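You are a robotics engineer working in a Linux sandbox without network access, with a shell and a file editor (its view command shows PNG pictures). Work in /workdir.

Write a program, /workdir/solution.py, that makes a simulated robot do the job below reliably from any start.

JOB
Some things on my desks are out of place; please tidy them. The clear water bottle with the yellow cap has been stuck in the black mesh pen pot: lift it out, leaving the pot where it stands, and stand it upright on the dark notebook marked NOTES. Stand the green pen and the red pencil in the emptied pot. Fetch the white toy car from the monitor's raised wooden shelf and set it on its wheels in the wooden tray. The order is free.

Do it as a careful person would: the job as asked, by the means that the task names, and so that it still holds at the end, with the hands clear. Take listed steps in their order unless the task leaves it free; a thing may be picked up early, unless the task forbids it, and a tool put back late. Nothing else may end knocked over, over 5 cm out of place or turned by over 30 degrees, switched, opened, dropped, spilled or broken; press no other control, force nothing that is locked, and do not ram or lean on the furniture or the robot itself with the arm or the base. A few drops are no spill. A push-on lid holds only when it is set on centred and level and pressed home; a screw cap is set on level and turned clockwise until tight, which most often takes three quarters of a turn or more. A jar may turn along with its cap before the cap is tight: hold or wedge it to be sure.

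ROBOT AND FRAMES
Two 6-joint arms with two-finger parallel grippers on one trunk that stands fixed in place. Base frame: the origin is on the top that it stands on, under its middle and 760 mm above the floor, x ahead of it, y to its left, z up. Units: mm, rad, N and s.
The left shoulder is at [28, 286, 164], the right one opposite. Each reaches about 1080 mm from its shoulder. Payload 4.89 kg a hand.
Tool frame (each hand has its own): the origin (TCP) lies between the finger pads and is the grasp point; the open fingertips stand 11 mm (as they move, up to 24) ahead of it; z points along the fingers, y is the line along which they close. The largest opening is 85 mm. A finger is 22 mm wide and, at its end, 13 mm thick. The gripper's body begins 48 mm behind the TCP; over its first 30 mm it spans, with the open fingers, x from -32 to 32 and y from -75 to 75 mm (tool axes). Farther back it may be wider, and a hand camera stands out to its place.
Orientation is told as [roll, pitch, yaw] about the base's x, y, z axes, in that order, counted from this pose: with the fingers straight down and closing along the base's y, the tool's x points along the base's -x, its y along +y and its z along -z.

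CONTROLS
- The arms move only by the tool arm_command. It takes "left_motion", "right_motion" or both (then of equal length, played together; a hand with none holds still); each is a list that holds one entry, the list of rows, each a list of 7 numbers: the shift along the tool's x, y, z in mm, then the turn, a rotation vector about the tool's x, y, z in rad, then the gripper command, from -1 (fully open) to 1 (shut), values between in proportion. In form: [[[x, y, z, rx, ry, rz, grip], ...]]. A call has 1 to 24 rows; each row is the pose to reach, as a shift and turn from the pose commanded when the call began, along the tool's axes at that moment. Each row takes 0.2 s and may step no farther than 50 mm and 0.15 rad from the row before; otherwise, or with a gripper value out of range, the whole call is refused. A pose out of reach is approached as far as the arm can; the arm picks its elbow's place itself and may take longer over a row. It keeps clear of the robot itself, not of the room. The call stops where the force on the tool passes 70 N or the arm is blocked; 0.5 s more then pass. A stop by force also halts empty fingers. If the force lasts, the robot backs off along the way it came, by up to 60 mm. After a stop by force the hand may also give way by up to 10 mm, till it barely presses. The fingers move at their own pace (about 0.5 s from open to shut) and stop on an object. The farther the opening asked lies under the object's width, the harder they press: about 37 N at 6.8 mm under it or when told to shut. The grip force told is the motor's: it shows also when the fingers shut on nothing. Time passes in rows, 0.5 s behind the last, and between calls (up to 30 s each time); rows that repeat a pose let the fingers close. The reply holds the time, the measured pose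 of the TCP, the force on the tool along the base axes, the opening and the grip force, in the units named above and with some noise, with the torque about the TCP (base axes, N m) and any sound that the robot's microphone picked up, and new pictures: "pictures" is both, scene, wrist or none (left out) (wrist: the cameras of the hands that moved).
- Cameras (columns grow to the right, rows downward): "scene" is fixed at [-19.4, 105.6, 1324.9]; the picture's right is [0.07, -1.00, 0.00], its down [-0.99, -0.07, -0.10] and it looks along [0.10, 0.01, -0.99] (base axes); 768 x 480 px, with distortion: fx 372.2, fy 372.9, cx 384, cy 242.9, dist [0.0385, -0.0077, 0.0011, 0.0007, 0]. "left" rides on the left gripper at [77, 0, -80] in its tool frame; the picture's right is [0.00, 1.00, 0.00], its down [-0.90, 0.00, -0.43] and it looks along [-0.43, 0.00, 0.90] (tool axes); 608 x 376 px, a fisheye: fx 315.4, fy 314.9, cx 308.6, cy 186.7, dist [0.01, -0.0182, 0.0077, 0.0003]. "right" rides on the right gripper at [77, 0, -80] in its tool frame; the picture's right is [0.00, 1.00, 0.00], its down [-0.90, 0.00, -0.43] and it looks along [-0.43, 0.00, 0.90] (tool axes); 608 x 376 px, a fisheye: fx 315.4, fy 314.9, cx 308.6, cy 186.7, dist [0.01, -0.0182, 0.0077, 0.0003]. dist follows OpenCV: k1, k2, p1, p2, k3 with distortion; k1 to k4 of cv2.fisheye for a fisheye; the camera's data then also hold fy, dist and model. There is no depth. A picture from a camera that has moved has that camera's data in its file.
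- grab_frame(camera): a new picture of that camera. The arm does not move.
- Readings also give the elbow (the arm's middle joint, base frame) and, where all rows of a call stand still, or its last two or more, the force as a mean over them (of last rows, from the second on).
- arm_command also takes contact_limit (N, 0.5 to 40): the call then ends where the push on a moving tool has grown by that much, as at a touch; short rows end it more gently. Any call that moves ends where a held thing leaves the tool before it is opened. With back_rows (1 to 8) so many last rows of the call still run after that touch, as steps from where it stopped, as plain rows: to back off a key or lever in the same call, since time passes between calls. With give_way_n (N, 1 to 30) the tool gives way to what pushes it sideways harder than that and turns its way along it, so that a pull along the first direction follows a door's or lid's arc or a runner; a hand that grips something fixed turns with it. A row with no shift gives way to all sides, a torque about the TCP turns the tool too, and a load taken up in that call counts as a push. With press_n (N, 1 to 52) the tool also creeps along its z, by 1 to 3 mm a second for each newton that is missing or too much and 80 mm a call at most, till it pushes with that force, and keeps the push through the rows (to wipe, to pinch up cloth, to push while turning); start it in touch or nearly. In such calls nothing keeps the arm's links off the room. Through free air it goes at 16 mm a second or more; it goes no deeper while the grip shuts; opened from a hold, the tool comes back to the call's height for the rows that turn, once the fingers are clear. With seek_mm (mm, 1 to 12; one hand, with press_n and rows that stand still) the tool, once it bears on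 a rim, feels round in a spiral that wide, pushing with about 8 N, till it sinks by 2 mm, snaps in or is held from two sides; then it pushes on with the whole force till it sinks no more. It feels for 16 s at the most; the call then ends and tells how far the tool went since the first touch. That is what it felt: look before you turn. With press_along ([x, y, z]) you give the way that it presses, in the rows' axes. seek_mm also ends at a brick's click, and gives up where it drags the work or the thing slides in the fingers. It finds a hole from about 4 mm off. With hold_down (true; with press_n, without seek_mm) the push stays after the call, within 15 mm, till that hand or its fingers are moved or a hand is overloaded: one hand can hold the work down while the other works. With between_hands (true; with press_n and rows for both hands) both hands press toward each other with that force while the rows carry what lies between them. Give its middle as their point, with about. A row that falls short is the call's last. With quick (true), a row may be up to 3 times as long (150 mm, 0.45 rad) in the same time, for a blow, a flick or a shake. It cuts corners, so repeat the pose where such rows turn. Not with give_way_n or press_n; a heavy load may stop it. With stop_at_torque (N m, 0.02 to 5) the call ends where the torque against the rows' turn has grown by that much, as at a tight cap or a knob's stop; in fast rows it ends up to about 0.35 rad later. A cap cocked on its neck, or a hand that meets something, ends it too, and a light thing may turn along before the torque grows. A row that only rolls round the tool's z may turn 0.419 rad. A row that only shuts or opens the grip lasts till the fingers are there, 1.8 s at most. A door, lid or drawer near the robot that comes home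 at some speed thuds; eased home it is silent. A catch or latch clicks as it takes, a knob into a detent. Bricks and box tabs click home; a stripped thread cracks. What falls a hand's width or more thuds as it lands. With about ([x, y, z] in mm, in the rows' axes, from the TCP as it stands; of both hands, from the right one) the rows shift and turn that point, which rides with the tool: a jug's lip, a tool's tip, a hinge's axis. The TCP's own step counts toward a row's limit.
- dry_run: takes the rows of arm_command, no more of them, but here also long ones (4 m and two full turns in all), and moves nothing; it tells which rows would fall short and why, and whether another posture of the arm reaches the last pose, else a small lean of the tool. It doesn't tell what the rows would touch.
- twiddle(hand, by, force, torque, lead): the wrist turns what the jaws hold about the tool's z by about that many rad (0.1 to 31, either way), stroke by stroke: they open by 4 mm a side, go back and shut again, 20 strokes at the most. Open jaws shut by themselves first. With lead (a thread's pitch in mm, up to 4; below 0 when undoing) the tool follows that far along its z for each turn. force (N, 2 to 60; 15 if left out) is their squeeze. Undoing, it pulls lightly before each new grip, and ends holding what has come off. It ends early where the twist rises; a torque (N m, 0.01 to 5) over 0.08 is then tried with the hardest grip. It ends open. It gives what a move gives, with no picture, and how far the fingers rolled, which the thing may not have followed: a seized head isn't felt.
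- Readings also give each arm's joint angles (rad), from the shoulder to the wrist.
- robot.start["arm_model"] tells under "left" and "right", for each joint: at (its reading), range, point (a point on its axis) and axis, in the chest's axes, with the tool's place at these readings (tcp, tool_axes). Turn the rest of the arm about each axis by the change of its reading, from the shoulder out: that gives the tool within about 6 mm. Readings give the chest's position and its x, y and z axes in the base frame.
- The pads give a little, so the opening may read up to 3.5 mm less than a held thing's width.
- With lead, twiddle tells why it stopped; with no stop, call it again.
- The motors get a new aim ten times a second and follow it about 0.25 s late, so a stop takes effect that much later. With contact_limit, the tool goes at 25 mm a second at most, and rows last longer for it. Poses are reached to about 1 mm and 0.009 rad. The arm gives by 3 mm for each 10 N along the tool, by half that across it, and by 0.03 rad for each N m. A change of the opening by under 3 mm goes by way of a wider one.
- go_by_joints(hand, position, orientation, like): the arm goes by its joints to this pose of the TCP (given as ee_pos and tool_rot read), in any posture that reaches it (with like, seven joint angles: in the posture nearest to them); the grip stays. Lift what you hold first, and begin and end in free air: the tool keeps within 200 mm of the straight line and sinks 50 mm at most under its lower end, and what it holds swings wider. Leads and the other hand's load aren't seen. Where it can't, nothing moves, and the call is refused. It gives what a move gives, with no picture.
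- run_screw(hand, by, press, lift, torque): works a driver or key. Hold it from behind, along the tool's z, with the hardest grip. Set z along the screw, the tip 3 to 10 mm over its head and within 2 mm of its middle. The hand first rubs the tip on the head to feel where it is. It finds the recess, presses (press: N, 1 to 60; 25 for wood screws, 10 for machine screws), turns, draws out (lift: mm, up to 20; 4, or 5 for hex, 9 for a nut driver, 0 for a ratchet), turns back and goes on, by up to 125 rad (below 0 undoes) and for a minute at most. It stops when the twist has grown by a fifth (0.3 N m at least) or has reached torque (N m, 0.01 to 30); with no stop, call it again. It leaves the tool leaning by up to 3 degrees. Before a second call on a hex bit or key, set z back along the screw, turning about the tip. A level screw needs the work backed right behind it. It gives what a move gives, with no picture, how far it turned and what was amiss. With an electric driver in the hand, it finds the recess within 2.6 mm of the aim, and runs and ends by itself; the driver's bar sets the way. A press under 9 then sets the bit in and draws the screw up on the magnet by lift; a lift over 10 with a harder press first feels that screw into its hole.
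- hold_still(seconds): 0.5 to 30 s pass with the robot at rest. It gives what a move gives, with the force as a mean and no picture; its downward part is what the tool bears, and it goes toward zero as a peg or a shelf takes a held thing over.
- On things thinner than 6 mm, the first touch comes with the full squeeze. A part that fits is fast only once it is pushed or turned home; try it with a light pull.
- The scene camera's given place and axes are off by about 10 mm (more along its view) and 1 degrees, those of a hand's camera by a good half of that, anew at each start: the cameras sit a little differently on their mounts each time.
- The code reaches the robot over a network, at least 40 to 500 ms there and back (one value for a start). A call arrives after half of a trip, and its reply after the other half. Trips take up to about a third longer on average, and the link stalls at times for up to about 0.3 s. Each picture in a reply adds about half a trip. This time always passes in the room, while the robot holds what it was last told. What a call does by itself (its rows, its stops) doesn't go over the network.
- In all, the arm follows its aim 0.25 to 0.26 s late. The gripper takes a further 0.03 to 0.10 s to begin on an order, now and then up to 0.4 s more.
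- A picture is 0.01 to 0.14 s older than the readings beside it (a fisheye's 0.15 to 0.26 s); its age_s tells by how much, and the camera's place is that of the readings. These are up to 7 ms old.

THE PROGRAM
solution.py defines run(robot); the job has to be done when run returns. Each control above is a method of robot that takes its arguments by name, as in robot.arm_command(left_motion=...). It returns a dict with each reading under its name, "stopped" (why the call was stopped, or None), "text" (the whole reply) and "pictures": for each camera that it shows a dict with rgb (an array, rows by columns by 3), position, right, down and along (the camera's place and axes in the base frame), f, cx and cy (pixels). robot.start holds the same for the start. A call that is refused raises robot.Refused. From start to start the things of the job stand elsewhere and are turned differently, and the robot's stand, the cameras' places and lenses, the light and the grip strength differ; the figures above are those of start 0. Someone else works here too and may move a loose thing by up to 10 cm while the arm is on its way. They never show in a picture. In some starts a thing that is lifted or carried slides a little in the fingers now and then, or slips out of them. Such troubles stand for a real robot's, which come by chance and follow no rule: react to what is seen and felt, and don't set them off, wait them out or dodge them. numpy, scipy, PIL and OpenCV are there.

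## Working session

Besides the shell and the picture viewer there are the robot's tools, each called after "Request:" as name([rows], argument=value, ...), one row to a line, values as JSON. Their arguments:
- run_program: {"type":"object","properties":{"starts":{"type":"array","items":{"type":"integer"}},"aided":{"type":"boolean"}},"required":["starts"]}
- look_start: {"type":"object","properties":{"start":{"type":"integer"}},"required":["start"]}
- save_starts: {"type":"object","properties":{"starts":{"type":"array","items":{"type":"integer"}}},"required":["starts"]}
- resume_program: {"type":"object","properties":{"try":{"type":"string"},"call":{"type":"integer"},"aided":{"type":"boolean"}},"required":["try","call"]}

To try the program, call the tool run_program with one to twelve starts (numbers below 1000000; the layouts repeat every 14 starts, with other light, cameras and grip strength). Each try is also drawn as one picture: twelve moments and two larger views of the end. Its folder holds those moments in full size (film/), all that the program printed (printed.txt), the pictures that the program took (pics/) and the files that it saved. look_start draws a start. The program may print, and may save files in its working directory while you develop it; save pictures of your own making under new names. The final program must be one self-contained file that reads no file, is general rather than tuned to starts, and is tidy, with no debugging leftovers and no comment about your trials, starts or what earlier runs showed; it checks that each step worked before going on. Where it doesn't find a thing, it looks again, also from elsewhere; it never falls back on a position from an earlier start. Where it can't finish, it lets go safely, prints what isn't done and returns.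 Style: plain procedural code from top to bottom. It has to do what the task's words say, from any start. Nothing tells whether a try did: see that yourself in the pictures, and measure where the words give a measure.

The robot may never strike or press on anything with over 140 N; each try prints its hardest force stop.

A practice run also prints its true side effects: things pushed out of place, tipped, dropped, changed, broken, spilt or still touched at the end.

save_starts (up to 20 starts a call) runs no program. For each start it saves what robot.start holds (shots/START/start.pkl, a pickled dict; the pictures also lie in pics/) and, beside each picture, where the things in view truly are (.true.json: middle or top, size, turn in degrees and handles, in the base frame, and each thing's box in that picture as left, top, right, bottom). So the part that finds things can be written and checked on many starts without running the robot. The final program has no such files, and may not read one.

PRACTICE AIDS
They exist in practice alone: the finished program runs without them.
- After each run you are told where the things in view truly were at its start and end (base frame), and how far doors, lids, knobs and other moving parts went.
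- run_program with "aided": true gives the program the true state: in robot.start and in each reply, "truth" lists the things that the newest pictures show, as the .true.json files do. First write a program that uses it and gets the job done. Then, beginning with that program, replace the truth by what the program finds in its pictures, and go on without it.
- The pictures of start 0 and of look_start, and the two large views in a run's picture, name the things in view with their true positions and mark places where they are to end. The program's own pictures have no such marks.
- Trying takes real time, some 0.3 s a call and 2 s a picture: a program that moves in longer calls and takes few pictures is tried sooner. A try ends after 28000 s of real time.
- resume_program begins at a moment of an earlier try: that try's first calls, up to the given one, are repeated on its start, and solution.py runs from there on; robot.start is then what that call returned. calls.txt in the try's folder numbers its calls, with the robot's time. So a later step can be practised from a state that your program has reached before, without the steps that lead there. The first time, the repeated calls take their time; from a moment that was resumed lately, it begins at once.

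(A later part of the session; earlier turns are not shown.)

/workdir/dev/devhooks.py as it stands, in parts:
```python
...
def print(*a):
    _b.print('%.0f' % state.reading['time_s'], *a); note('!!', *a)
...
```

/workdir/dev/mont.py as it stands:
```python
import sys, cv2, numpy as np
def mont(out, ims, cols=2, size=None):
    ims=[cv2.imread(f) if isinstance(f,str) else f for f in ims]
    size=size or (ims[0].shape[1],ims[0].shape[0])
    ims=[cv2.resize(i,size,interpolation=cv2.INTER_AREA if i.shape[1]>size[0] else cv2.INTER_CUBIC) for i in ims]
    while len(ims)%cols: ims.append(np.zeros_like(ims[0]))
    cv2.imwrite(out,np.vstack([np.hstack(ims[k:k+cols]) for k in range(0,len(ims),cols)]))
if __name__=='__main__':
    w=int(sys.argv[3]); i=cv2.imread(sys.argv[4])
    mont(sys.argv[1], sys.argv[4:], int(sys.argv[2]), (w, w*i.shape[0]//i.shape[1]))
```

Request:
run_program(starts=[211,200,201,202,203,204,205,206,207,208,209,210], aided=false)

```text
start 211: the program ran to its end; ended at 416 s after 260 calls; force stops 0; side effects: none; picture: runs/036_start211/film.png
truly, at the start (base frame, mm): water bottle middle [400.0, 0.0, 111.0], turned 0.0 degrees; notebook middle [440.0, -160.0, 7.0], turned -88.0 degrees; pen middle [115.0, 47.0, 5.0], turned 63.0 degrees; pen pot top [400.0, 0.0, 4.0], turned 0.0 degrees; pencil middle [132.0, -109.0, 4.0], turned 16.0 degrees; toy coupe middle [-53.0, 947.0, 167.0], turned 4.0 degrees; wooden tray top [530.0, 60.0, 6.0], turned 90.0 degrees; spray bottle trigger middle [563.0, -270.0, 225.0], turned to -0.0 degrees (shut 0.0, open 20.0); spray bottle middle [600.0, -270.0, 135.0], turned 0.0 degrees; power strip switch middle [652.0, 215.0, 40.0], turned to 12.0 degrees (shut -12.0, open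 12.0); lid middle [400.0, 0.0, 214.0], turned 0.0 degrees; capo jaw middle [526.0, -310.0, 6.0], turned to -0.0 degrees (shut 0.0, open 25.0); guitar capo middle [512.0, -312.0, 6.0], turned 100.0 degrees; water dish middle [590.0, -400.0, 20.0], turned 0.0 degrees; aa battery middle [501.0, 314.0, 7.0], turned 20.0 degrees; wooden tray middle [530.0, 60.0, 23.0], turned 90.0 degrees
truly, at the end (base frame, mm): water bottle middle [437.0, -160.0, 120.0], turned 2.0 degrees; notebook middle [440.0, -160.0, 7.0], turned -88.0 degrees; pen middle [417.0, -12.0, 71.0], turned -28.0 degrees; pen pot top [400.0, 0.0, 4.0], turned 0.0 degrees; pencil middle [417.0, -1.0, 77.0], turned -27.0 degrees; toy coupe middle [532.0, 62.0, 18.0], turned 180.0 degrees; wooden tray top [530.0, 60.0, 6.0], turned 90.0 degrees; monitor power button middle [117.0, 897.0, 356.0], slid to -0.0 (shut 0.0, open 1.0); brightness button middle [78.0, 905.0, 356.0], slid to -0.0 (shut 0.0, open 1.0); studio speaker middle [97.0, 1036.0, 247.0], turned -17.0 degrees
truly, parts that move: spray bottle trigger turns from 0 (shut) to 20 (open) degrees: -0 at the start, -0 to -0 on the way, -0 at the end; power strip switch turns from -12 (shut) to 12 (open) degrees: 12 at the start, 12 to 12 on the way, 12 at the end; capo jaw turns from 0 (shut) to 25 (open) degrees: -0 at the start, -0 to -0 on the way, -0 at the end; tempo dial turns from 0 (shut) to 270 (open) degrees: 67.5 at the start, 67.5 to 67.5 on the way, 67.5 at the end; metronome switch turns from -12 (shut) to 12 (open) degrees: -12 at the start, -12 to -12 on the way, -12 at the end; drive gain knob turns from 0 (shut) to 270 (open) degrees: 135 at the start, 135 to 135 on the way, 135 at the end; drive tone knob turns from 0 (shut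) to 270 (open) degrees: 135 at the start, 135 to 135 on the way, 135 at the end; monitor power button slides from 0 (shut) to 1 (open) mm: -0 at the start, -0 to -0 on the way, -0 at the end

start 200: the program ran to its end; ended at 434 s after 265 calls; force stops 0; side effects: none; picture: runs/036_start200/film.png
truly, at the start (base frame, mm): water bottle middle [350.0, 50.0, 111.0], turned 0.0 degrees; notebook middle [390.0, -110.0, 7.0], turned -88.0 degrees; pen middle [112.0, 219.0, 5.0], turned -50.0 degrees; pen pot top [350.0, 50.0, 4.0], turned 0.0 degrees; pencil middle [120.0, -111.0, 4.0], turned 132.0 degrees; toy coupe middle [-103.0, 997.0, 167.0], turned 4.0 degrees; wooden tray top [480.0, 110.0, 6.0], turned 90.0 degrees; spray bottle trigger middle [513.0, -220.0, 225.0], turned to -0.0 degrees (shut 0.0, open 20.0); spray bottle middle [550.0, -220.0, 135.0], turned 0.0 degrees; lid middle [350.0, 50.0, 214.0], turned 0.0 degrees; power strip switch middle [602.0, 265.0, 40.0], turned to 12.0 degrees (shut -12.0, open 12.0); aa battery middle [451.0, 364.0, 7.0], turned 20.0 degrees; capo jaw middle [476.0, -260.0, 6.0], turned to -0.0 degrees (shut 0.0, open 25.0); harmonica middle [350.0, 250.0, 11.0], turned -105.0 degrees; guitar capo middle [462.0, -262.0, 6.0], turned 100.0 degrees; guitar pick middle [385.0, 421.0, 5.0], turned -180.0 degrees
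truly, at the end (base frame, mm): water bottle middle [386.0, -110.0, 120.0], turned 0.0 degrees; notebook middle [390.0, -110.0, 7.0], turned -88.0 degrees; pen middle [355.0, 47.0, 63.0], turned -29.0 degrees; pen pot top [350.0, 50.0, 4.0], turned 0.0 degrees; pencil middle [360.0, 36.0, 76.0], turned 151.0 degrees; toy coupe middle [468.0, 110.0, 18.0], turned 179.0 degrees; wooden tray top [480.0, 110.0, 6.0], turned 90.0 degrees; microphone middle [270.0, 1140.0, 529.0], turned 0.0 degrees; microphone boom middle [622.0, 1077.0, 504.0], turned to -0.1 degrees (shut 0.0, open 40.0)
truly, parts that move: spray bottle trigger turns from 0 (shut) to 20 (open) degrees: -0 at the start, -0 to -0 on the way, -0 at the end; power strip switch turns from -12 (shut) to 12 (open) degrees: 12 at the start, 12 to 12 on the way, 12 at the end; capo jaw turns from 0 (shut) to 25 (open) degrees: -0 at the start, -0 to -0 on the way, -0 at the end; drive gain knob turns from 0 (shut) to 270 (open) degrees: 135 at the start, 135 to 135 on the way, 135 at the end; tempo dial turns from 0 (shut) to 270 (open) degrees: 67.5 at the start, 67.5 to 67.5 on the way, 67.5 at the end; drive tone knob turns from 0 (shut) to 270 (open) degrees: 135 at the start, 135 to 135 on the way, 135 at the end; drive pedal footswitch slides from 0 (shut) to 2 (open) mm: -0 at the start, -0 to -0 on the way, -0 at the end; echo time knob turns from 0 (shut) to 270 (open) degrees: 135 at the start, 135 to 135 on the way, 135 at the end
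pen into the pot: stopped in row 14 (left hand): the held thing left the tool; the commanded pose is now the measured one

start 201: the program ran to its end; ended at 455 s after 265 calls; force stops 0; side effects: none; picture: runs/036_start201/film.png
truly, at the start (base frame, mm): water bottle middle [350.0, 0.0, 111.0], turned 0.0 degrees; notebook middle [390.0, -160.0, 7.0], turned -88.0 degrees; pen middle [135.0, 45.0, 5.0], turned -91.0 degrees; pen pot top [350.0, 0.0, 4.0], turned 0.0 degrees; pencil middle [207.0, -116.0, 4.0], turned 82.0 degrees; toy coupe middle [-103.0, 947.0, 167.0], turned 4.0 degrees; wooden tray top [480.0, 60.0, 6.0], turned 90.0 degrees; spray bottle trigger middle [513.0, -275.0, 226.0], turned to -0.0 degrees (shut 0.0, open 20.0); spray bottle middle [550.0, -273.0, 135.0], turned -1.0 degrees; capo jaw middle [476.0, -310.0, 6.0], turned to -0.0 degrees (shut 0.0, open 25.0); lid middle [350.0, 0.0, 214.0], turned 0.0 degrees; guitar capo middle [462.0, -312.0, 6.0], turned 100.0 degrees; water dish middle [540.0, -400.0, 20.0], turned 0.0 degrees; power strip switch middle [602.0, 215.0, 40.0], turned to 12.0 degrees (shut -12.0, open 12.0); patch lead middle [358.0, -375.0, 11.0]; drive gain knob middle [266.0, -298.0, 43.0], turned to 135.0 degrees (shut 0.0, open 270.0)
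truly, at the end (base frame, mm): water bottle middle [388.0, -161.0, 120.0], turned 2.0 degrees; notebook middle [390.0, -160.0, 7.0], turned -88.0 degrees; pen middle [352.0, 5.0, 62.0], turned -119.0 degrees; pen pot top [350.0, 0.0, 4.0], turned 0.0 degrees; pencil middle [350.0, 19.0, 77.0], turned 61.0 degrees; toy coupe middle [469.0, 61.0, 18.0], turned -180.0 degrees; wooden tray top [480.0, 60.0, 6.0], turned 90.0 degrees; studio speaker middle [47.0, 1036.0, 247.0], turned -17.0 degrees
truly, parts that move: spray bottle trigger turns from 0 (shut) to 20 (open) degrees: -0 at the start, -0 to -0 on the way, -0 at the end; capo jaw turns from 0 (shut) to 25 (open) degrees: -0 at the start, -0 to -0 on the way, -0 at the end; power strip switch turns from -12 (shut) to 12 (open) degrees: 12 at the start, 12 to 12 on the way, 12 at the end; drive gain knob turns from 0 (shut) to 270 (open) degrees: 135 at the start, 135 to 135 on the way, 135 at the end; drive pedal footswitch slides from 0 (shut) to 2 (open) mm: -0 at the start, -0 to -0 on the way, -0 at the end; drive tone knob turns from 0 (shut) to 270 (open) degrees: 135 at the start, 135 to 135 on the way, 135 at the end; tempo dial turns from 0 (shut) to 270 (open) degrees: 67.5 at the start, 67.5 to 67.5 on the way, 67.5 at the end; metronome switch turns from -12 (shut) to 12 (open) degrees: -12 at the start, -12 to -12 on the way, -12 at the end

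start 202: the program ran to its end; ended at 591 s after 331 calls; force stops 0; side effects: none; picture: runs/036_start202/film.png
truly, at the start (base frame, mm): water bottle middle [400.0, 0.0, 111.0], turned 0.0 degrees; notebook middle [440.0, -160.0, 7.0], turned -88.0 degrees; pen middle [220.0, -5.0, 5.0], turned 171.0 degrees; pen pot top [400.0, 0.0, 4.0], turned 0.0 degrees; pencil middle [78.0, -143.0, 4.0], turned 137.0 degrees; toy coupe middle [-53.0, 947.0, 167.0], turned 4.0 degrees; wooden tray top [530.0, 60.0, 6.0], turned 90.0 degrees; spray bottle trigger middle [563.0, -270.0, 225.0], turned to -0.0 degrees (shut 0.0, open 20.0); lid middle [400.0, 0.0, 214.0], turned 0.0 degrees; spray bottle middle [600.0, -270.0, 135.0], turned 0.0 degrees; power strip switch middle [652.0, 215.0, 40.0], turned to 12.0 degrees (shut -12.0, open 12.0); wooden tray middle [530.0, 60.0, 23.0], turned 90.0 degrees; capo jaw middle [526.0, -310.0, 6.0], turned to -0.0 degrees (shut 0.0, open 25.0); guitar capo middle [512.0, -312.0, 6.0], turned 100.0 degrees; water dish middle [590.0, -400.0, 20.0], turned 0.0 degrees; harmonica middle [400.0, 200.0, 11.0], turned -105.0 degrees
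truly, at the end (base frame, mm): water bottle middle [442.0, -158.0, 120.0], turned 0.0 degrees; notebook middle [440.0, -160.0, 7.0], turned -88.0 degrees; pen middle [405.0, -2.0, 62.0], turned 154.0 degrees; pen pot top [401.0, 1.0, 4.0], turned 0.0 degrees; pencil middle [417.0, 1.0, 75.0], turned 155.0 degrees; toy coupe middle [525.0, 63.0, 18.0], turned 177.0 degrees; wooden tray top [530.0, 60.0, 6.0], turned 90.0 degrees; microphone middle [320.0, 1090.0, 529.0], turned 0.0 degrees; microphone boom middle [672.0, 1027.0, 504.0], turned to -0.1 degrees (shut 0.0, open 40.0); studio speaker middle [97.0, 1036.0, 247.0], turned -17.0 degrees
truly, parts that move: spray bottle trigger turns from 0 (shut) to 20 (open) degrees: -0 at the start, -0 to -0 on the way, -0 at the end; power strip switch turns from -12 (shut) to 12 (open) degrees: 12 at the start, 12 to 12 on the way, 12 at the end; capo jaw turns from 0 (shut) to 25 (open) degrees: -0 at the start, -0 to -0 on the way, -0 at the end; tempo dial turns from 0 (shut) to 270 (open) degrees: 67.5 at the start, 67.5 to 67.5 on the way, 67.5 at the end; metronome switch turns from -12 (shut) to 12 (open) degrees: -12 at the start, -12 to -12 on the way, -12 at the end; drive gain knob turns from 0 (shut) to 270 (open) degrees: 135 at the start, 135 to 135 on the way, 135 at the end; drive pedal footswitch slides from 0 (shut) to 2 (open) mm: -0 at the start, -0 to -0 on the way, -0 at the end; drive tone knob turns from 0 (shut) to 270 (open) degrees: 135 at the start, 135 to 135 on the way, 135 at the end
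pencil into the pot: the left arm did not get where it should (stopped in row 8 (left hand): the held thing left the tool; the commanded pose is now the measured one)
pencil into the pot: the left arm did not get where it should (stopped in row 7 (left hand): the held thing left the tool; the commanded pose is now the measured one)

start 203: the program ran to its end; ended at 614 s after 339 calls; force stops 0; side effects: none; picture: runs/036_start203/film.png
truly, at the start (base frame, mm): water bottle middle [400.0, 0.0, 111.0], turned 0.0 degrees; notebook middle [440.0, -160.0, 7.0], turned -88.0 degrees; pen middle [101.0, 114.0, 5.0], turned 46.0 degrees; pen pot top [400.0, 0.0, 4.0], turned 0.0 degrees; pencil middle [192.0, -90.0, 4.0], turned -136.0 degrees; toy coupe middle [-53.0, 947.0, 167.0], turned 4.0 degrees; wooden tray top [530.0, 60.0, 6.0], turned 90.0 degrees; spray bottle trigger middle [563.0, -270.0, 225.0], turned to -0.0 degrees (shut 0.0, open 20.0); spray bottle middle [600.0, -270.0, 135.0], turned 0.0 degrees; lid middle [400.0, 0.0, 214.0], turned 0.0 degrees; power strip switch middle [652.0, 215.0, 40.0], turned to 12.0 degrees (shut -12.0, open 12.0); aa battery middle [501.0, 314.0, 7.0], turned 20.0 degrees; harmonica middle [400.0, 200.0, 11.0], turned -105.0 degrees; guitar pick middle [435.0, 371.0, 5.0], turned -180.0 degrees; wooden tray middle [530.0, 60.0, 23.0], turned 90.0 degrees; pick tin middle [420.0, 370.0, 12.0], turned 0.0 degrees
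truly, at the end (base frame, mm): water bottle middle [435.0, -161.0, 120.0], turned 0.0 degrees; notebook middle [440.0, -160.0, 7.0], turned -88.0 degrees; pen middle [405.0, 2.0, 62.0], turned 30.0 degrees; pen pot top [400.0, 0.0, 4.0], turned 0.0 degrees; pencil middle [418.0, 0.0, 76.0], turned -146.0 degrees; toy coupe middle [527.0, 60.0, 18.0], turned 177.0 degrees; wooden tray top [530.0, 60.0, 6.0], turned 90.0 degrees; studio speaker middle [97.0, 1036.0, 247.0], turned -17.0 degrees
truly, parts that move: spray bottle trigger turns from 0 (shut) to 20 (open) degrees: -0 at the start, -0 to -0 on the way, -0 at the end; power strip switch turns from -12 (shut) to 12 (open) degrees: 12 at the start, 12 to 12 on the way, 12 at the end; capo jaw turns from 0 (shut) to 25 (open) degrees: -0 at the start, -0 to -0 on the way, -0 at the end; tempo dial turns from 0 (shut) to 270 (open) degrees: 67.5 at the start, 67.5 to 67.5 on the way, 67.5 at the end; metronome switch turns from -12 (shut) to 12 (open) degrees: -12 at the start, -12 to -12 on the way, -12 at the end; drive gain knob turns from 0 (shut) to 270 (open) degrees: 135 at the start, 135 to 135 on the way, 135 at the end; drive pedal footswitch slides from 0 (shut) to 2 (open) mm: -0 at the start, -0 to -0 on the way, -0 at the end; drive tone knob turns from 0 (shut) to 270 (open) degrees: 135 at the start, 135 to 135 on the way, 135 at the end
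pencil into the pot: the pencil is not where it should be

start 204: the program ran to its end; ended at 596 s after 367 calls; force stops 0; side effects: none; picture: runs/036_start204/film.png
truly, at the start (base frame, mm): water bottle middle [350.0, 0.0, 111.0], turned 0.0 degrees; notebook middle [390.0, -160.0, 7.0], turned -88.0 degrees; pen middle [61.0, 133.0, 5.0], turned 17.0 degrees; pen pot top [350.0, 0.0, 4.0], turned 0.0 degrees; pencil middle [219.0, -89.0, 4.0], turned 91.0 degrees; toy coupe middle [-103.0, 947.0, 167.0], turned 4.0 degrees; wooden tray top [480.0, 60.0, 6.0], turned 90.0 degrees; spray bottle trigger middle [513.0, -270.0, 225.0], turned to -0.0 degrees (shut 0.0, open 20.0); spray bottle middle [550.0, -270.0, 135.0], turned 0.0 degrees; power strip switch middle [602.0, 215.0, 40.0], turned to 12.0 degrees (shut -12.0, open 12.0); water dish middle [540.0, -400.0, 20.0], turned 0.0 degrees; capo jaw middle [476.0, -310.0, 6.0], turned to -0.0 degrees (shut 0.0, open 25.0); guitar capo middle [462.0, -312.0, 6.0], turned 100.0 degrees; wooden tray middle [480.0, 60.0, 23.0], turned 90.0 degrees; aa battery middle [451.0, 314.0, 7.0], turned 20.0 degrees; guitar string box middle [491.0, 418.0, 12.0], turned -81.0 degrees
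truly, at the end (base frame, mm): water bottle middle [385.0, -160.0, 120.0], turned 0.0 degrees; notebook middle [390.0, -160.0, 7.0], turned -88.0 degrees; pen middle [353.0, -3.0, 63.0], turned 120.0 degrees; pen pot top [350.0, 0.0, 4.0], turned 0.0 degrees; pencil middle [352.0, -17.0, 76.0], turned 120.0 degrees; toy coupe middle [466.0, 62.0, 18.0], turned 179.0 degrees; wooden tray top [480.0, 60.0, 6.0], turned 90.0 degrees; studio speaker middle [47.0, 1036.0, 247.0], turned -17.0 degrees
truly, parts that move: spray bottle trigger turns from 0 (shut) to 20 (open) degrees: -0 at the start, -0 to -0 on the way, -0 at the end; power strip switch turns from -12 (shut) to 12 (open) degrees: 12 at the start, 12 to 12 on the way, 12 at the end; capo jaw turns from 0 (shut) to 25 (open) degrees: -0 at the start, -0 to -0 on the way, -0 at the end; drive gain knob turns from 0 (shut) to 270 (open) degrees: 135 at the start, 135 to 135 on the way, 135 at the end; drive pedal footswitch slides from 0 (shut) to 2 (open) mm: -0 at the start, -0 to -0 on the way, -0 at the end; drive tone knob turns from 0 (shut) to 270 (open) degrees: 135 at the start, 135 to 135 on the way, 135 at the end; tempo dial turns from 0 (shut) to 270 (open) degrees: 67.5 at the start, 67.5 to 67.5 on the way, 67.5 at the end; metronome switch turns from -12 (shut) to 12 (open) degrees: -12 at the start, -12 to -12 on the way, -12 at the end
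pen into the pot: the left arm did not get where it should (stopped in row 2 (left hand): the held thing left the tool; the commanded pose is now the measured one)
pen into the pot: the left arm did not get where it should (stopped in row 1 (left hand): the held thing left the tool; the commanded pose is now the measured one)
pen into the pot: the left arm did not get where it should (stopped in row 9 (left hand): the held thing left the tool; the commanded pose is now the measured one)

start 205: the program ran to its end; ended at 429 s after 263 calls; force stops 0; side effects: none; picture: runs/036_start205/film.png
truly, at the start (base frame, mm): water bottle middle [400.0, 0.0, 111.0], turned 0.0 degrees; notebook middle [440.0, -160.0, 7.0], turned -88.0 degrees; pen middle [98.0, 39.0, 5.0], turned 92.0 degrees; pen pot top [400.0, 0.0, 4.0], turned 0.0 degrees; pencil middle [292.0, -161.0, 4.0], turned 105.0 degrees; toy coupe middle [-53.0, 947.0, 167.0], turned 4.0 degrees; wooden tray top [530.0, 60.0, 6.0], turned 90.0 degrees; spray bottle trigger middle [563.0, -270.0, 225.0], turned to -0.0 degrees (shut 0.0, open 20.0); spray bottle middle [600.0, -270.0, 135.0], turned 0.0 degrees; lid middle [400.0, 0.0, 214.0], turned 0.0 degrees; water dish middle [590.0, -400.0, 20.0], turned 0.0 degrees; crumpled paper ball middle [549.0, -520.0, 16.0]; capo jaw middle [526.0, -310.0, 6.0], turned to -0.0 degrees (shut 0.0, open 25.0); guitar capo middle [512.0, -312.0, 6.0], turned 100.0 degrees; patch lead middle [408.0, -375.0, 11.0]; power strip switch middle [652.0, 215.0, 40.0], turned to 12.0 degrees (shut -12.0, open 12.0)
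truly, at the end (base frame, mm): water bottle middle [435.0, -159.0, 120.0], turned 1.0 degrees; notebook middle [440.0, -160.0, 7.0], turned -88.0 degrees; pen middle [403.0, -7.0, 63.0], turned -29.0 degrees; pen pot top [400.0, 0.0, 4.0], turned 0.0 degrees; pencil middle [416.0, -4.0, 76.0], turned -29.0 degrees; toy coupe middle [529.0, 60.0, 18.0], turned -134.0 degrees; wooden tray top [530.0, 60.0, 6.0], turned 90.0 degrees; studio speaker middle [97.0, 1036.0, 247.0], turned -17.0 degrees
truly, parts that move: spray bottle trigger turns from 0 (shut) to 20 (open) degrees: -0 at the start, -0 to -0 on the way, -0 at the end; capo jaw turns from 0 (shut) to 25 (open) degrees: -0 at the start, -0 to -0 on the way, -0 at the end; power strip switch turns from -12 (shut) to 12 (open) degrees: 12 at the start, 12 to 12 on the way, 12 at the end; tempo dial turns from 0 (shut) to 270 (open) degrees: 67.5 at the start, 67.5 to 67.5 on the way, 67.5 at the end; metronome switch turns from -12 (shut) to 12 (open) degrees: -12 at the start, -12 to -12 on the way, -12 at the end; drive gain knob turns from 0 (shut) to 270 (open) degrees: 135 at the start, 135 to 135 on the way, 135 at the end; drive pedal footswitch slides from 0 (shut) to 2 (open) mm: -0 at the start, -0 to -0 on the way, -0 at the end; drive tone knob turns from 0 (shut) to 270 (open) degrees: 135 at the start, 135 to 135 on the way, 135 at the end

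start 206: the program ran to its end; ended at 991 s after 618 calls; force stops 0; side effects: none; picture: runs/036_start206/film.png
truly, at the start (base frame, mm): water bottle middle [400.0, 0.0, 111.0], turned 0.0 degrees; notebook middle [440.0, -160.0, 7.0], turned -88.0 degrees; pen middle [109.0, -22.0, 5.0], turned 115.0 degrees; pen pot top [400.0, 0.0, 4.0], turned 0.0 degrees; pencil middle [249.0, -132.0, 4.0], turned 94.0 degrees; toy coupe middle [-53.0, 947.0, 167.0], turned 4.0 degrees; wooden tray top [530.0, 60.0, 6.0], turned 90.0 degrees; spray bottle trigger middle [563.0, -270.0, 225.0], turned to -0.0 degrees (shut 0.0, open 20.0); power strip switch middle [652.0, 215.0, 40.0], turned to 12.0 degrees (shut -12.0, open 12.0); lid middle [400.0, 0.0, 214.0], turned 0.0 degrees; spray bottle middle [600.0, -270.0, 135.0], turned 0.0 degrees; wooden tray middle [530.0, 60.0, 23.0], turned 90.0 degrees; aa battery middle [501.0, 314.0, 7.0], turned 20.0 degrees; water dish middle [590.0, -400.0, 20.0], turned 0.0 degrees; harmonica middle [400.0, 200.0, 11.0], turned -105.0 degrees; crumpled paper ball middle [549.0, -520.0, 16.0]
truly, at the end (base frame, mm): water bottle middle [437.0, -161.0, 120.0], turned 1.0 degrees; notebook middle [440.0, -160.0, 7.0], turned -88.0 degrees; pen middle [403.0, -3.0, 62.0], turned 120.0 degrees; pen pot top [400.0, 0.0, 4.0], turned 0.0 degrees; pencil middle [415.0, -9.0, 76.0], turned 120.0 degrees; toy coupe middle [530.0, 64.0, 18.0], turned -90.0 degrees; wooden tray top [530.0, 59.0, 6.0], turned 90.0 degrees; microphone middle [320.0, 1090.0, 529.0], turned 0.0 degrees; microphone boom middle [672.0, 1027.0, 504.0], turned to -0.1 degrees (shut 0.0, open 40.0); studio speaker middle [97.0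, 1036.0, 247.0], turned -17.0 degrees
truly, parts that move: spray bottle trigger turns from 0 (shut) to 20 (open) degrees: -0 at the start, -0 to -0 on the way, -0 at the end; power strip switch turns from -12 (shut) to 12 (open) degrees: 12 at the start, 12 to 12 on the way, 12 at the end; capo jaw turns from 0 (shut) to 25 (open) degrees: -0 at the start, -0 to -0 on the way, -0 at the end; tempo dial turns from 0 (shut) to 270 (open) degrees: 67.5 at the start, 67.5 to 67.5 on the way, 67.5 at the end; metronome switch turns from -12 (shut) to 12 (open) degrees: -12 at the start, -12 to -12 on the way, -12 at the end; drive gain knob turns from 0 (shut) to 270 (open) degrees: 135 at the start, 135 to 135 on the way, 135 at the end; drive pedal footswitch slides from 0 (shut) to 2 (open) mm: -0 at the start, -0 to -0 on the way, -0 at the end; drive tone knob turns from 0 (shut) to 270 (open) degrees: 135 at the start, 135 to 135 on the way, 135 at the end
car into the tray: the fingers are 0 mm apart and do not hold it as they should
car into the tray: stopped in row 8 (left hand): the held thing left the tool; the commanded pose is now the measured one
car into the tray: the left arm did not get where it should (stopped in row 8 (left hand): the held thing left the tool; the commanded pose is now the measured one)
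car into the tray: the fingers are 0 mm apart and do not hold it as they should
pen into the pot: the left arm did not get where it should (stopped in row 1 (left hand): the held thing left the tool; the commanded pose is now the measured one)
pen into the pot: the left arm did not get where it should (stopped in row 2 (left hand): the held thing left the tool; the commanded pose is now the measured one)

start 207: the program ran to its end; ended at 492 s after 260 calls; force stops 0; side effects: none; picture: runs/036_start207/film.png
truly, at the start (base frame, mm): water bottle middle [400.0, 0.0, 111.0], turned 0.0 degrees; notebook middle [440.0, -160.0, 7.0], turned -88.0 degrees; pen middle [260.0, -50.0, 5.0], turned 96.0 degrees; pen pot top [400.0, 0.0, 4.0], turned 0.0 degrees; pencil middle [152.0, -84.0, 4.0], turned 145.0 degrees; toy coupe middle [-53.0, 947.0, 167.0], turned 4.0 degrees; wooden tray top [530.0, 60.0, 6.0], turned 90.0 degrees; lid middle [400.0, 0.0, 214.0], turned 0.0 degrees; spray bottle trigger middle [563.0, -270.0, 225.0], turned to -0.0 degrees (shut 0.0, open 20.0); wooden tray middle [530.0, 60.0, 23.0], turned 90.0 degrees; power strip switch middle [652.0, 215.0, 40.0], turned to 12.0 degrees (shut -12.0, open 12.0); pen pot middle [400.0, 0.0, 49.0], turned 0.0 degrees; harmonica middle [400.0, 200.0, 11.0], turned -105.0 degrees; aa battery middle [501.0, 314.0, 7.0], turned 20.0 degrees; spray bottle middle [600.0, -270.0, 135.0], turned 0.0 degrees; water dish middle [590.0, -400.0, 20.0], turned 0.0 degrees
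truly, at the end (base frame, mm): water bottle middle [436.0, -159.0, 120.0], turned 1.0 degrees; notebook middle [440.0, -160.0, 7.0], turned -88.0 degrees; pen middle [403.0, -4.0, 62.0], turned 121.0 degrees; pen pot top [400.0, 0.0, 4.0], turned 0.0 degrees; pencil middle [415.0, -7.0, 76.0], turned 125.0 degrees; toy coupe middle [532.0, 60.0, 18.0], turned -136.0 degrees; wooden tray top [530.0, 60.0, 6.0], turned 90.0 degrees; studio speaker middle [97.0, 1036.0, 247.0], turned -17.0 degrees
truly, parts that move: spray bottle trigger turns from 0 (shut) to 20 (open) degrees: -0 at the start, -0 to -0 on the way, -0 at the end; power strip switch turns from -12 (shut) to 12 (open) degrees: 12 at the start, 12 to 12 on the way, 12 at the end; capo jaw turns from 0 (shut) to 25 (open) degrees: -0 at the start, -0 to -0 on the way, -0 at the end; tempo dial turns from 0 (shut) to 270 (open) degrees: 67.5 at the start, 67.5 to 67.5 on the way, 67.5 at the end; metronome switch turns from -12 (shut) to 12 (open) degrees: -12 at the start, -12 to -12 on the way, -12 at the end; drive gain knob turns from 0 (shut) to 270 (open) degrees: 135 at the start, 135 to 135 on the way, 135 at the end; drive pedal footswitch slides from 0 (shut) to 2 (open) mm: -0 at the start, -0 to -0 on the way, -0 at the end; drive tone knob turns from 0 (shut) to 270 (open) degrees: 135 at the start, 135 to 135 on the way, 135 at the end

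start 208: the program ran to its end; ended at 765 s after 471 calls; force stops 0; side effects: none; picture: runs/036_start208/film.png
truly, at the start (base frame, mm): water bottle middle [350.0, 50.0, 111.0], turned 0.0 degrees; notebook middle [390.0, -110.0, 7.0], turned -88.0 degrees; pen middle [245.0, -20.0, 5.0], turned 98.0 degrees; pen pot top [350.0, 50.0, 4.0], turned 0.0 degrees; pencil middle [125.0, -9.0, 4.0], turned 111.0 degrees; toy coupe middle [-103.0, 997.0, 167.0], turned 4.0 degrees; wooden tray top [480.0, 110.0, 6.0], turned 90.0 degrees; spray bottle trigger middle [513.0, -220.0, 225.0], turned to -0.0 degrees (shut 0.0, open 20.0); spray bottle middle [550.0, -220.0, 135.0], turned 0.0 degrees; lid middle [350.0, 50.0, 214.0], turned 0.0 degrees; water dish middle [540.0, -350.0, 20.0], turned 0.0 degrees; power strip switch middle [602.0, 265.0, 40.0], turned to 12.0 degrees (shut -12.0, open 12.0); capo jaw middle [476.0, -260.0, 6.0], turned to -0.0 degrees (shut 0.0, open 25.0); crumpled paper ball middle [499.0, -470.0, 16.0]; aa battery middle [451.0, 364.0, 7.0], turned 20.0 degrees; wooden tray middle [480.0, 110.0, 23.0], turned 90.0 degrees
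truly, at the end (base frame, mm): water bottle middle [390.0, -109.0, 120.0], turned 1.0 degrees; notebook middle [390.0, -110.0, 7.0], turned -88.0 degrees; pen middle [354.0, 48.0, 62.0], turned 152.0 degrees; pen pot top [350.0, 50.0, 4.0], turned 0.0 degrees; pencil middle [369.0, 51.0, 77.0], turned -32.0 degrees; toy coupe middle [481.0, 110.0, 18.0], turned 177.0 degrees; wooden tray top [480.0, 110.0, 6.0], turned 90.0 degrees; microphone middle [270.0, 1140.0, 529.0], turned 0.0 degrees; microphone boom middle [622.0, 1077.0, 504.0], turned to -0.1 degrees (shut 0.0, open 40.0)
truly, parts that move: spray bottle trigger turns from 0 (shut) to 20 (open) degrees: -0 at the start, -0 to -0 on the way, -0 at the end; power strip switch turns from -12 (shut) to 12 (open) degrees: 12 at the start, 12 to 12 on the way, 12 at the end; capo jaw turns from 0 (shut) to 25 (open) degrees: -0 at the start, -0 to -0 on the way, -0 at the end; tempo dial turns from 0 (shut) to 270 (open) degrees: 67.5 at the start, 67.5 to 67.5 on the way, 67.5 at the end; drive gain knob turns from 0 (shut) to 270 (open) degrees: 135 at the start, 135 to 135 on the way, 135 at the end; drive tone knob turns from 0 (shut) to 270 (open) degrees: 135 at the start, 135 to 135 on the way, 135 at the end; drive pedal footswitch slides from 0 (shut) to 2 (open) mm: -0 at the start, -0 to -0 on the way, -0 at the end; echo time knob turns from 0 (shut) to 270 (open) degrees: 135 at the start, 135 to 135 on the way, 135 at the end
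pencil into the pot: the pencil is not where it should be
pencil into the pot: the pencil is not where it was
pencil into the pot: the pencil is not where it should be

start 209: the program ran to its end; ended at 962 s after 482 calls; force stops 0; side effects: none; picture: runs/036_start209/film.png
truly, at the start (base frame, mm): water bottle middle [400.0, 0.0, 111.0], turned 0.0 degrees; notebook middle [416.0, -140.0, 7.0], turned -87.0 degrees; pen middle [79.0, -139.0, 5.0], turned 87.0 degrees; pen pot top [400.0, 0.0, 4.0], turned 0.0 degrees; pencil middle [165.0, 97.0, 4.0], turned -98.0 degrees; toy coupe middle [-53.0, 947.0, 167.0], turned 4.0 degrees; wooden tray top [530.0, 60.0, 6.0], turned 90.0 degrees; spray bottle trigger middle [563.0, -270.0, 225.0], turned to -0.0 degrees (shut 0.0, open 20.0); spray bottle middle [600.0, -270.0, 135.0], turned 0.0 degrees; lid middle [400.0, 0.0, 214.0], turned 0.0 degrees; capo jaw middle [526.0, -310.0, 6.0], turned to -0.0 degrees (shut 0.0, open 25.0); power strip switch middle [652.0, 215.0, 40.0], turned to 12.0 degrees (shut -12.0, open 12.0); water dish middle [590.0, -400.0, 20.0], turned 0.0 degrees; guitar capo middle [512.0, -312.0, 6.0], turned 100.0 degrees; aa battery middle [501.0, 314.0, 7.0], turned 20.0 degrees; harmonica middle [400.0, 200.0, 11.0], turned -105.0 degrees
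truly, at the end (base frame, mm): water bottle middle [418.0, -142.0, 120.0], turned 0.0 degrees; notebook middle [416.0, -140.0, 7.0], turned -87.0 degrees; pen middle [405.0, -1.0, 63.0], turned 128.0 degrees; pen pot top [400.0, 0.0, 4.0], turned 0.0 degrees; pencil middle [406.0, -17.0, 76.0], turned -52.0 degrees; toy coupe middle [526.0, 62.0, 18.0], turned 0.0 degrees; wooden tray top [530.0, 60.0, 6.0], turned 90.0 degrees; microphone middle [320.0, 1090.0, 529.0], turned 0.0 degrees; microphone boom middle [672.0, 1027.0, 504.0], turned to -0.1 degrees (shut 0.0, open 40.0); studio speaker middle [97.0, 1036.0, 247.0], turned -17.0 degrees
truly, parts that move: spray bottle trigger turns from 0 (shut) to 20 (open) degrees: -0 at the start, -0 to -0 on the way, -0 at the end; capo jaw turns from 0 (shut) to 25 (open) degrees: -0 at the start, -0 to -0 on the way, -0 at the end; power strip switch turns from -12 (shut) to 12 (open) degrees: 12 at the start, 12 to 12 on the way, 12 at the end; tempo dial turns from 0 (shut) to 270 (open) degrees: 67.5 at the start, 67.5 to 67.5 on the way, 67.5 at the end; metronome switch turns from -12 (shut) to 12 (open) degrees: -12 at the start, -12 to -12 on the way, -12 at the end; drive gain knob turns from 0 (shut) to 270 (open) degrees: 135 at the start, 135 to 135 on the way, 135 at the end; drive tone knob turns from 0 (shut) to 270 (open) degrees: 135 at the start, 135 to 135 on the way, 135 at the end; monitor screen turns from 0 (shut) to 15 (open) degrees: -0 at the start, -0.1 to -0 on the way, -0.1 at the end
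car into the tray: the left arm did not get where it should (stopped in row 9 (left hand): the held thing left the tool; the commanded pose is now the measured one)
car into the tray: the left arm did not get where it should (stopped in row 1 (left hand): the held thing left the tool; the commanded pose is now the measured one)
pen into the pot: the left arm did not get where it should (stopped in row 1 (left hand): the held thing left the tool; the commanded pose is now the measured one)

start 210: the program ran to its end; ended at 599 s after 290 calls; force stops 0; side effects: none; picture: runs/036_start210/film.png
truly, at the start (base frame, mm): water bottle middle [400.0, 0.0, 111.0], turned 0.0 degrees; notebook middle [440.0, -160.0, 7.0], turned -88.0 degrees; pen middle [108.0, 7.0, 5.0], turned -103.0 degrees; pen pot top [400.0, 0.0, 4.0], turned 0.0 degrees; pencil middle [122.0, -89.0, 4.0], turned 1.0 degrees; toy coupe middle [-53.0, 947.0, 167.0], turned 4.0 degrees; wooden tray top [530.0, 60.0, 6.0], turned 90.0 degrees; spray bottle trigger middle [563.0, -270.0, 225.0], turned to -0.0 degrees (shut 0.0, open 20.0); power strip switch middle [652.0, 215.0, 40.0], turned to 12.0 degrees (shut -12.0, open 12.0); lid middle [400.0, 0.0, 214.0], turned 0.0 degrees; wooden tray middle [530.0, 60.0, 23.0], turned 90.0 degrees; spray bottle middle [600.0, -270.0, 135.0], turned 0.0 degrees; aa battery middle [501.0, 314.0, 7.0], turned 20.0 degrees; harmonica middle [400.0, 200.0, 11.0], turned -105.0 degrees; pen pot middle [400.0, 0.0, 49.0], turned 0.0 degrees; capo jaw middle [526.0, -310.0, 6.0], turned to -0.0 degrees (shut 0.0, open 25.0)
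truly, at the end (base frame, mm): water bottle middle [438.0, -161.0, 120.0], turned 2.0 degrees; notebook middle [440.0, -160.0, 7.0], turned -88.0 degrees; pen middle [404.0, -5.0, 62.0], turned 162.0 degrees; pen pot top [399.0, 0.0, 4.0], turned 0.0 degrees; pencil middle [416.0, 2.0, 76.0], turned -15.0 degrees; toy coupe middle [534.0, 57.0, 18.0], turned -45.0 degrees; wooden tray top [530.0, 60.0, 6.0], turned 90.0 degrees; microphone middle [320.0, 1090.0, 529.0], turned 0.0 degrees; microphone boom middle [672.0, 1027.0, 504.0], turned to -0.1 degrees (shut 0.0, open 40.0); studio speaker middle [97.0, 1036.0, 247.0], turned -17.0 degrees
truly, parts that move: spray bottle trigger turns from 0 (shut) to 20 (open) degrees: -0 at the start, -0 to -0 on the way, -0 at the end; power strip switch turns from -12 (shut) to 12 (open) degrees: 12 at the start, 12 to 12 on the way, 12 at the end; capo jaw turns from 0 (shut) to 25 (open) degrees: -0 at the start, -0 to -0 on the way, -0 at the end; drive tone knob turns from 0 (shut) to 270 (open) degrees: 135 at the start, 135 to 135 on the way, 135 at the end; tempo dial turns from 0 (shut) to 270 (open) degrees: 67.5 at the start, 67.5 to 67.5 on the way, 67.5 at the end; metronome switch turns from -12 (shut) to 12 (open) degrees: -12 at the start, -12 to -12 on the way, -12 at the end; drive gain knob turns from 0 (shut) to 270 (open) degrees: 135 at the start, 135 to 135 on the way, 135 at the end; drive pedal footswitch slides from 0 (shut) to 2 (open) mm: -0 at the start, -0 to -0 on the way, -0 at the end
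pencil into the pot: the pencil is not where it should be
```

View /workdir/runs/036_start208/film.png

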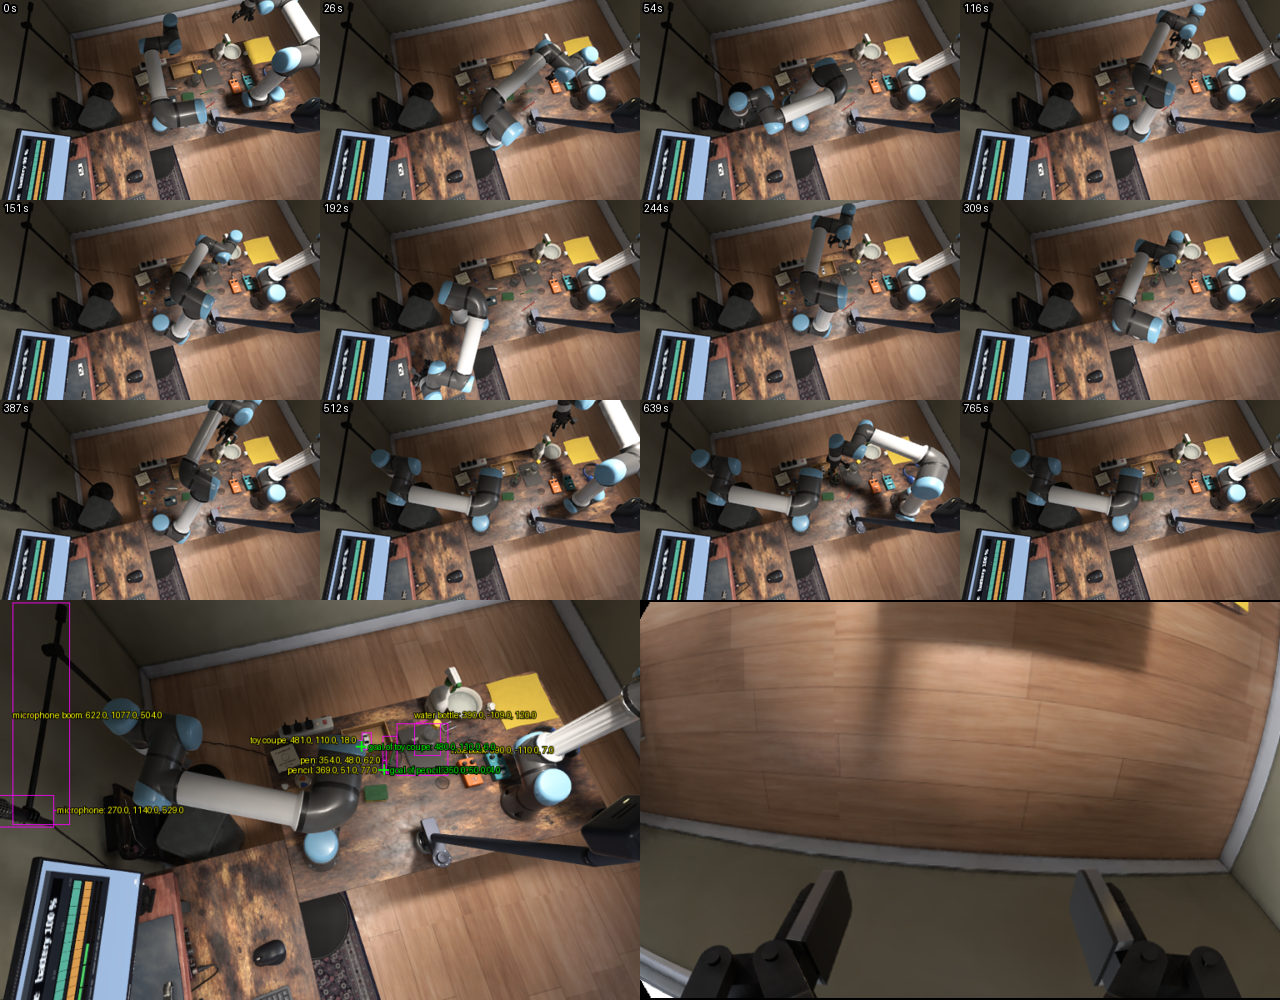

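```bash
cd /workdir/runs/036_start208; ls; ls pics | wc -l; ls pics | tail -5; head -c 600 calls.txt; echo; grep -c . calls.txt; cp /workdir/solution.py /workdir/dev/final_036.py
```

```text
calls.txt
film
film.png
pics
printed.txt
solution.py
264
508_right.png
511_right.json
511_right.png
514_right.json
514_right.png
1 1.5 s arm_command
2 3.1 s arm_command
3 8.3 s arm_command
4 10.0 s arm_command
5 12.0 s arm_command
6 13.2 s hold_still
7 13.3 s grab_frame
8 14.2 s arm_command
9 15.4 s hold_still
10 15.5 s grab_frame
11 18.8 s arm_command
12 19.9 s hold_still
13 20.0 s grab_frame
14 21.0 s arm_command
15 22.1 s hold_still
16 22.2 s grab_frame
17 25.8 s arm_command
18 26.9 s hold_still
19 27.1 s grab_frame
20 28.0 s arm_command
21 29.1 s hold_still
22 29.2 s grab_frame
23 31.6 s arm_command
24 32.7 s hold_still
25 32.8 s grab_frame
26 33.8 s arm_command
27 34.9 s hold_still
28 35.0 s grab_frame
29 38.6 s ar
471
```

```bash
cd /workdir/dev; cat > ps.py <<'EOF'
import sys, glob, cv2, os
from mont import mont
run, cols, w, a, b = sys.argv[1], int(sys.argv[2]), int(sys.argv[3]), int(sys.argv[4]), int(sys.argv[5])
ims=[]
for f in sorted(glob.glob(f'../runs/{run}/pics/*.png'), key=lambda f:int(os.path.basename(f).split('_')[0])):
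    n=int(os.path.basename(f).split('_')[0])
    if a<=n<=b and 'scene' not in f:
        i=cv2.imread(f); cv2.putText(i,os.path.basename(f)[:-4],(5,22),0,0.8,(0,255,255),2); ims.append(i)
mont('v.png',ims,cols,(w,w*376//608)); print(len(ims))
EOF
ls ../runs/036_start208/pics/*.png | xargs -n1 basename | tr '\n' ' '; python3 ps.py 036_start208 6 330 222 330
```

```text
000_left.png 000_right.png 000_scene.png 008_left.png 012_left.png 016_left.png 019_left.png 023_left.png 026_left.png 030_left.png 033_left.png 037_left.png 040_left.png 044_left.png 047_left.png 052_left.png 055_left.png 059_left.png 062_left.png 066_left.png 069_left.png 072_left.png 076_left.png 083_left.png 086_left.png 090_left.png 093_left.png 098_left.png 106_left.png 114_left.png 118_left.png 121_left.png 125_left.png 130_left.png 133_left.png 138_left.png 141_left.png 144_left.png 164_left.png 168_left.png 171_left.png 174_left.png 177_left.png 181_left.png 186_left.png 191_left.png 195_left.png 198_left.png 207_left.png 210_left.png 214_left.png 217_left.png 220_left.png 223_left.png 226_left.png 232_left.png 237_left.png 240_left.png 244_left.png 247_left.png 250_left.png 253_left.png 256_left.png 260_left.png 263_left.png 266_left.png 269_left.png 275_left.png 280_left.png 283_left.png 286_left.png 290_left.png 293_left.png 296_left.png 299_left.png 302_left.png 306_left.png 309_left.png 314_left.png 320_left.png 323_left.png 326_left.png 329_left.png 332_left.png 335_left.png 338_left.png 342_left.png 345_left.png 348_left.png 355_right.png 358_right.png 361_right.png 364_right.png 367_right.png 370_right.png 373_right.png 376_right.png 380_right.png 383_right.png 386_right.png 389_right.png 392_right.png 396_right.png 399_right.png 402_right.png 405_right.png 408_right.png 411_right.png 432_right.png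 435_right.png 438_right.png 441_right.png 444_right.png 447_right.png 450_right.png 457_right.png 461_right.png 465_right.png 468_right.png 477_right.png 480_right.png 483_right.png 486_right.png 489_right.png 492_right.png 495_right.png 498_right.png 501_right.png 504_right.png 508_right.png 511_right.png 514_right.png 30
```

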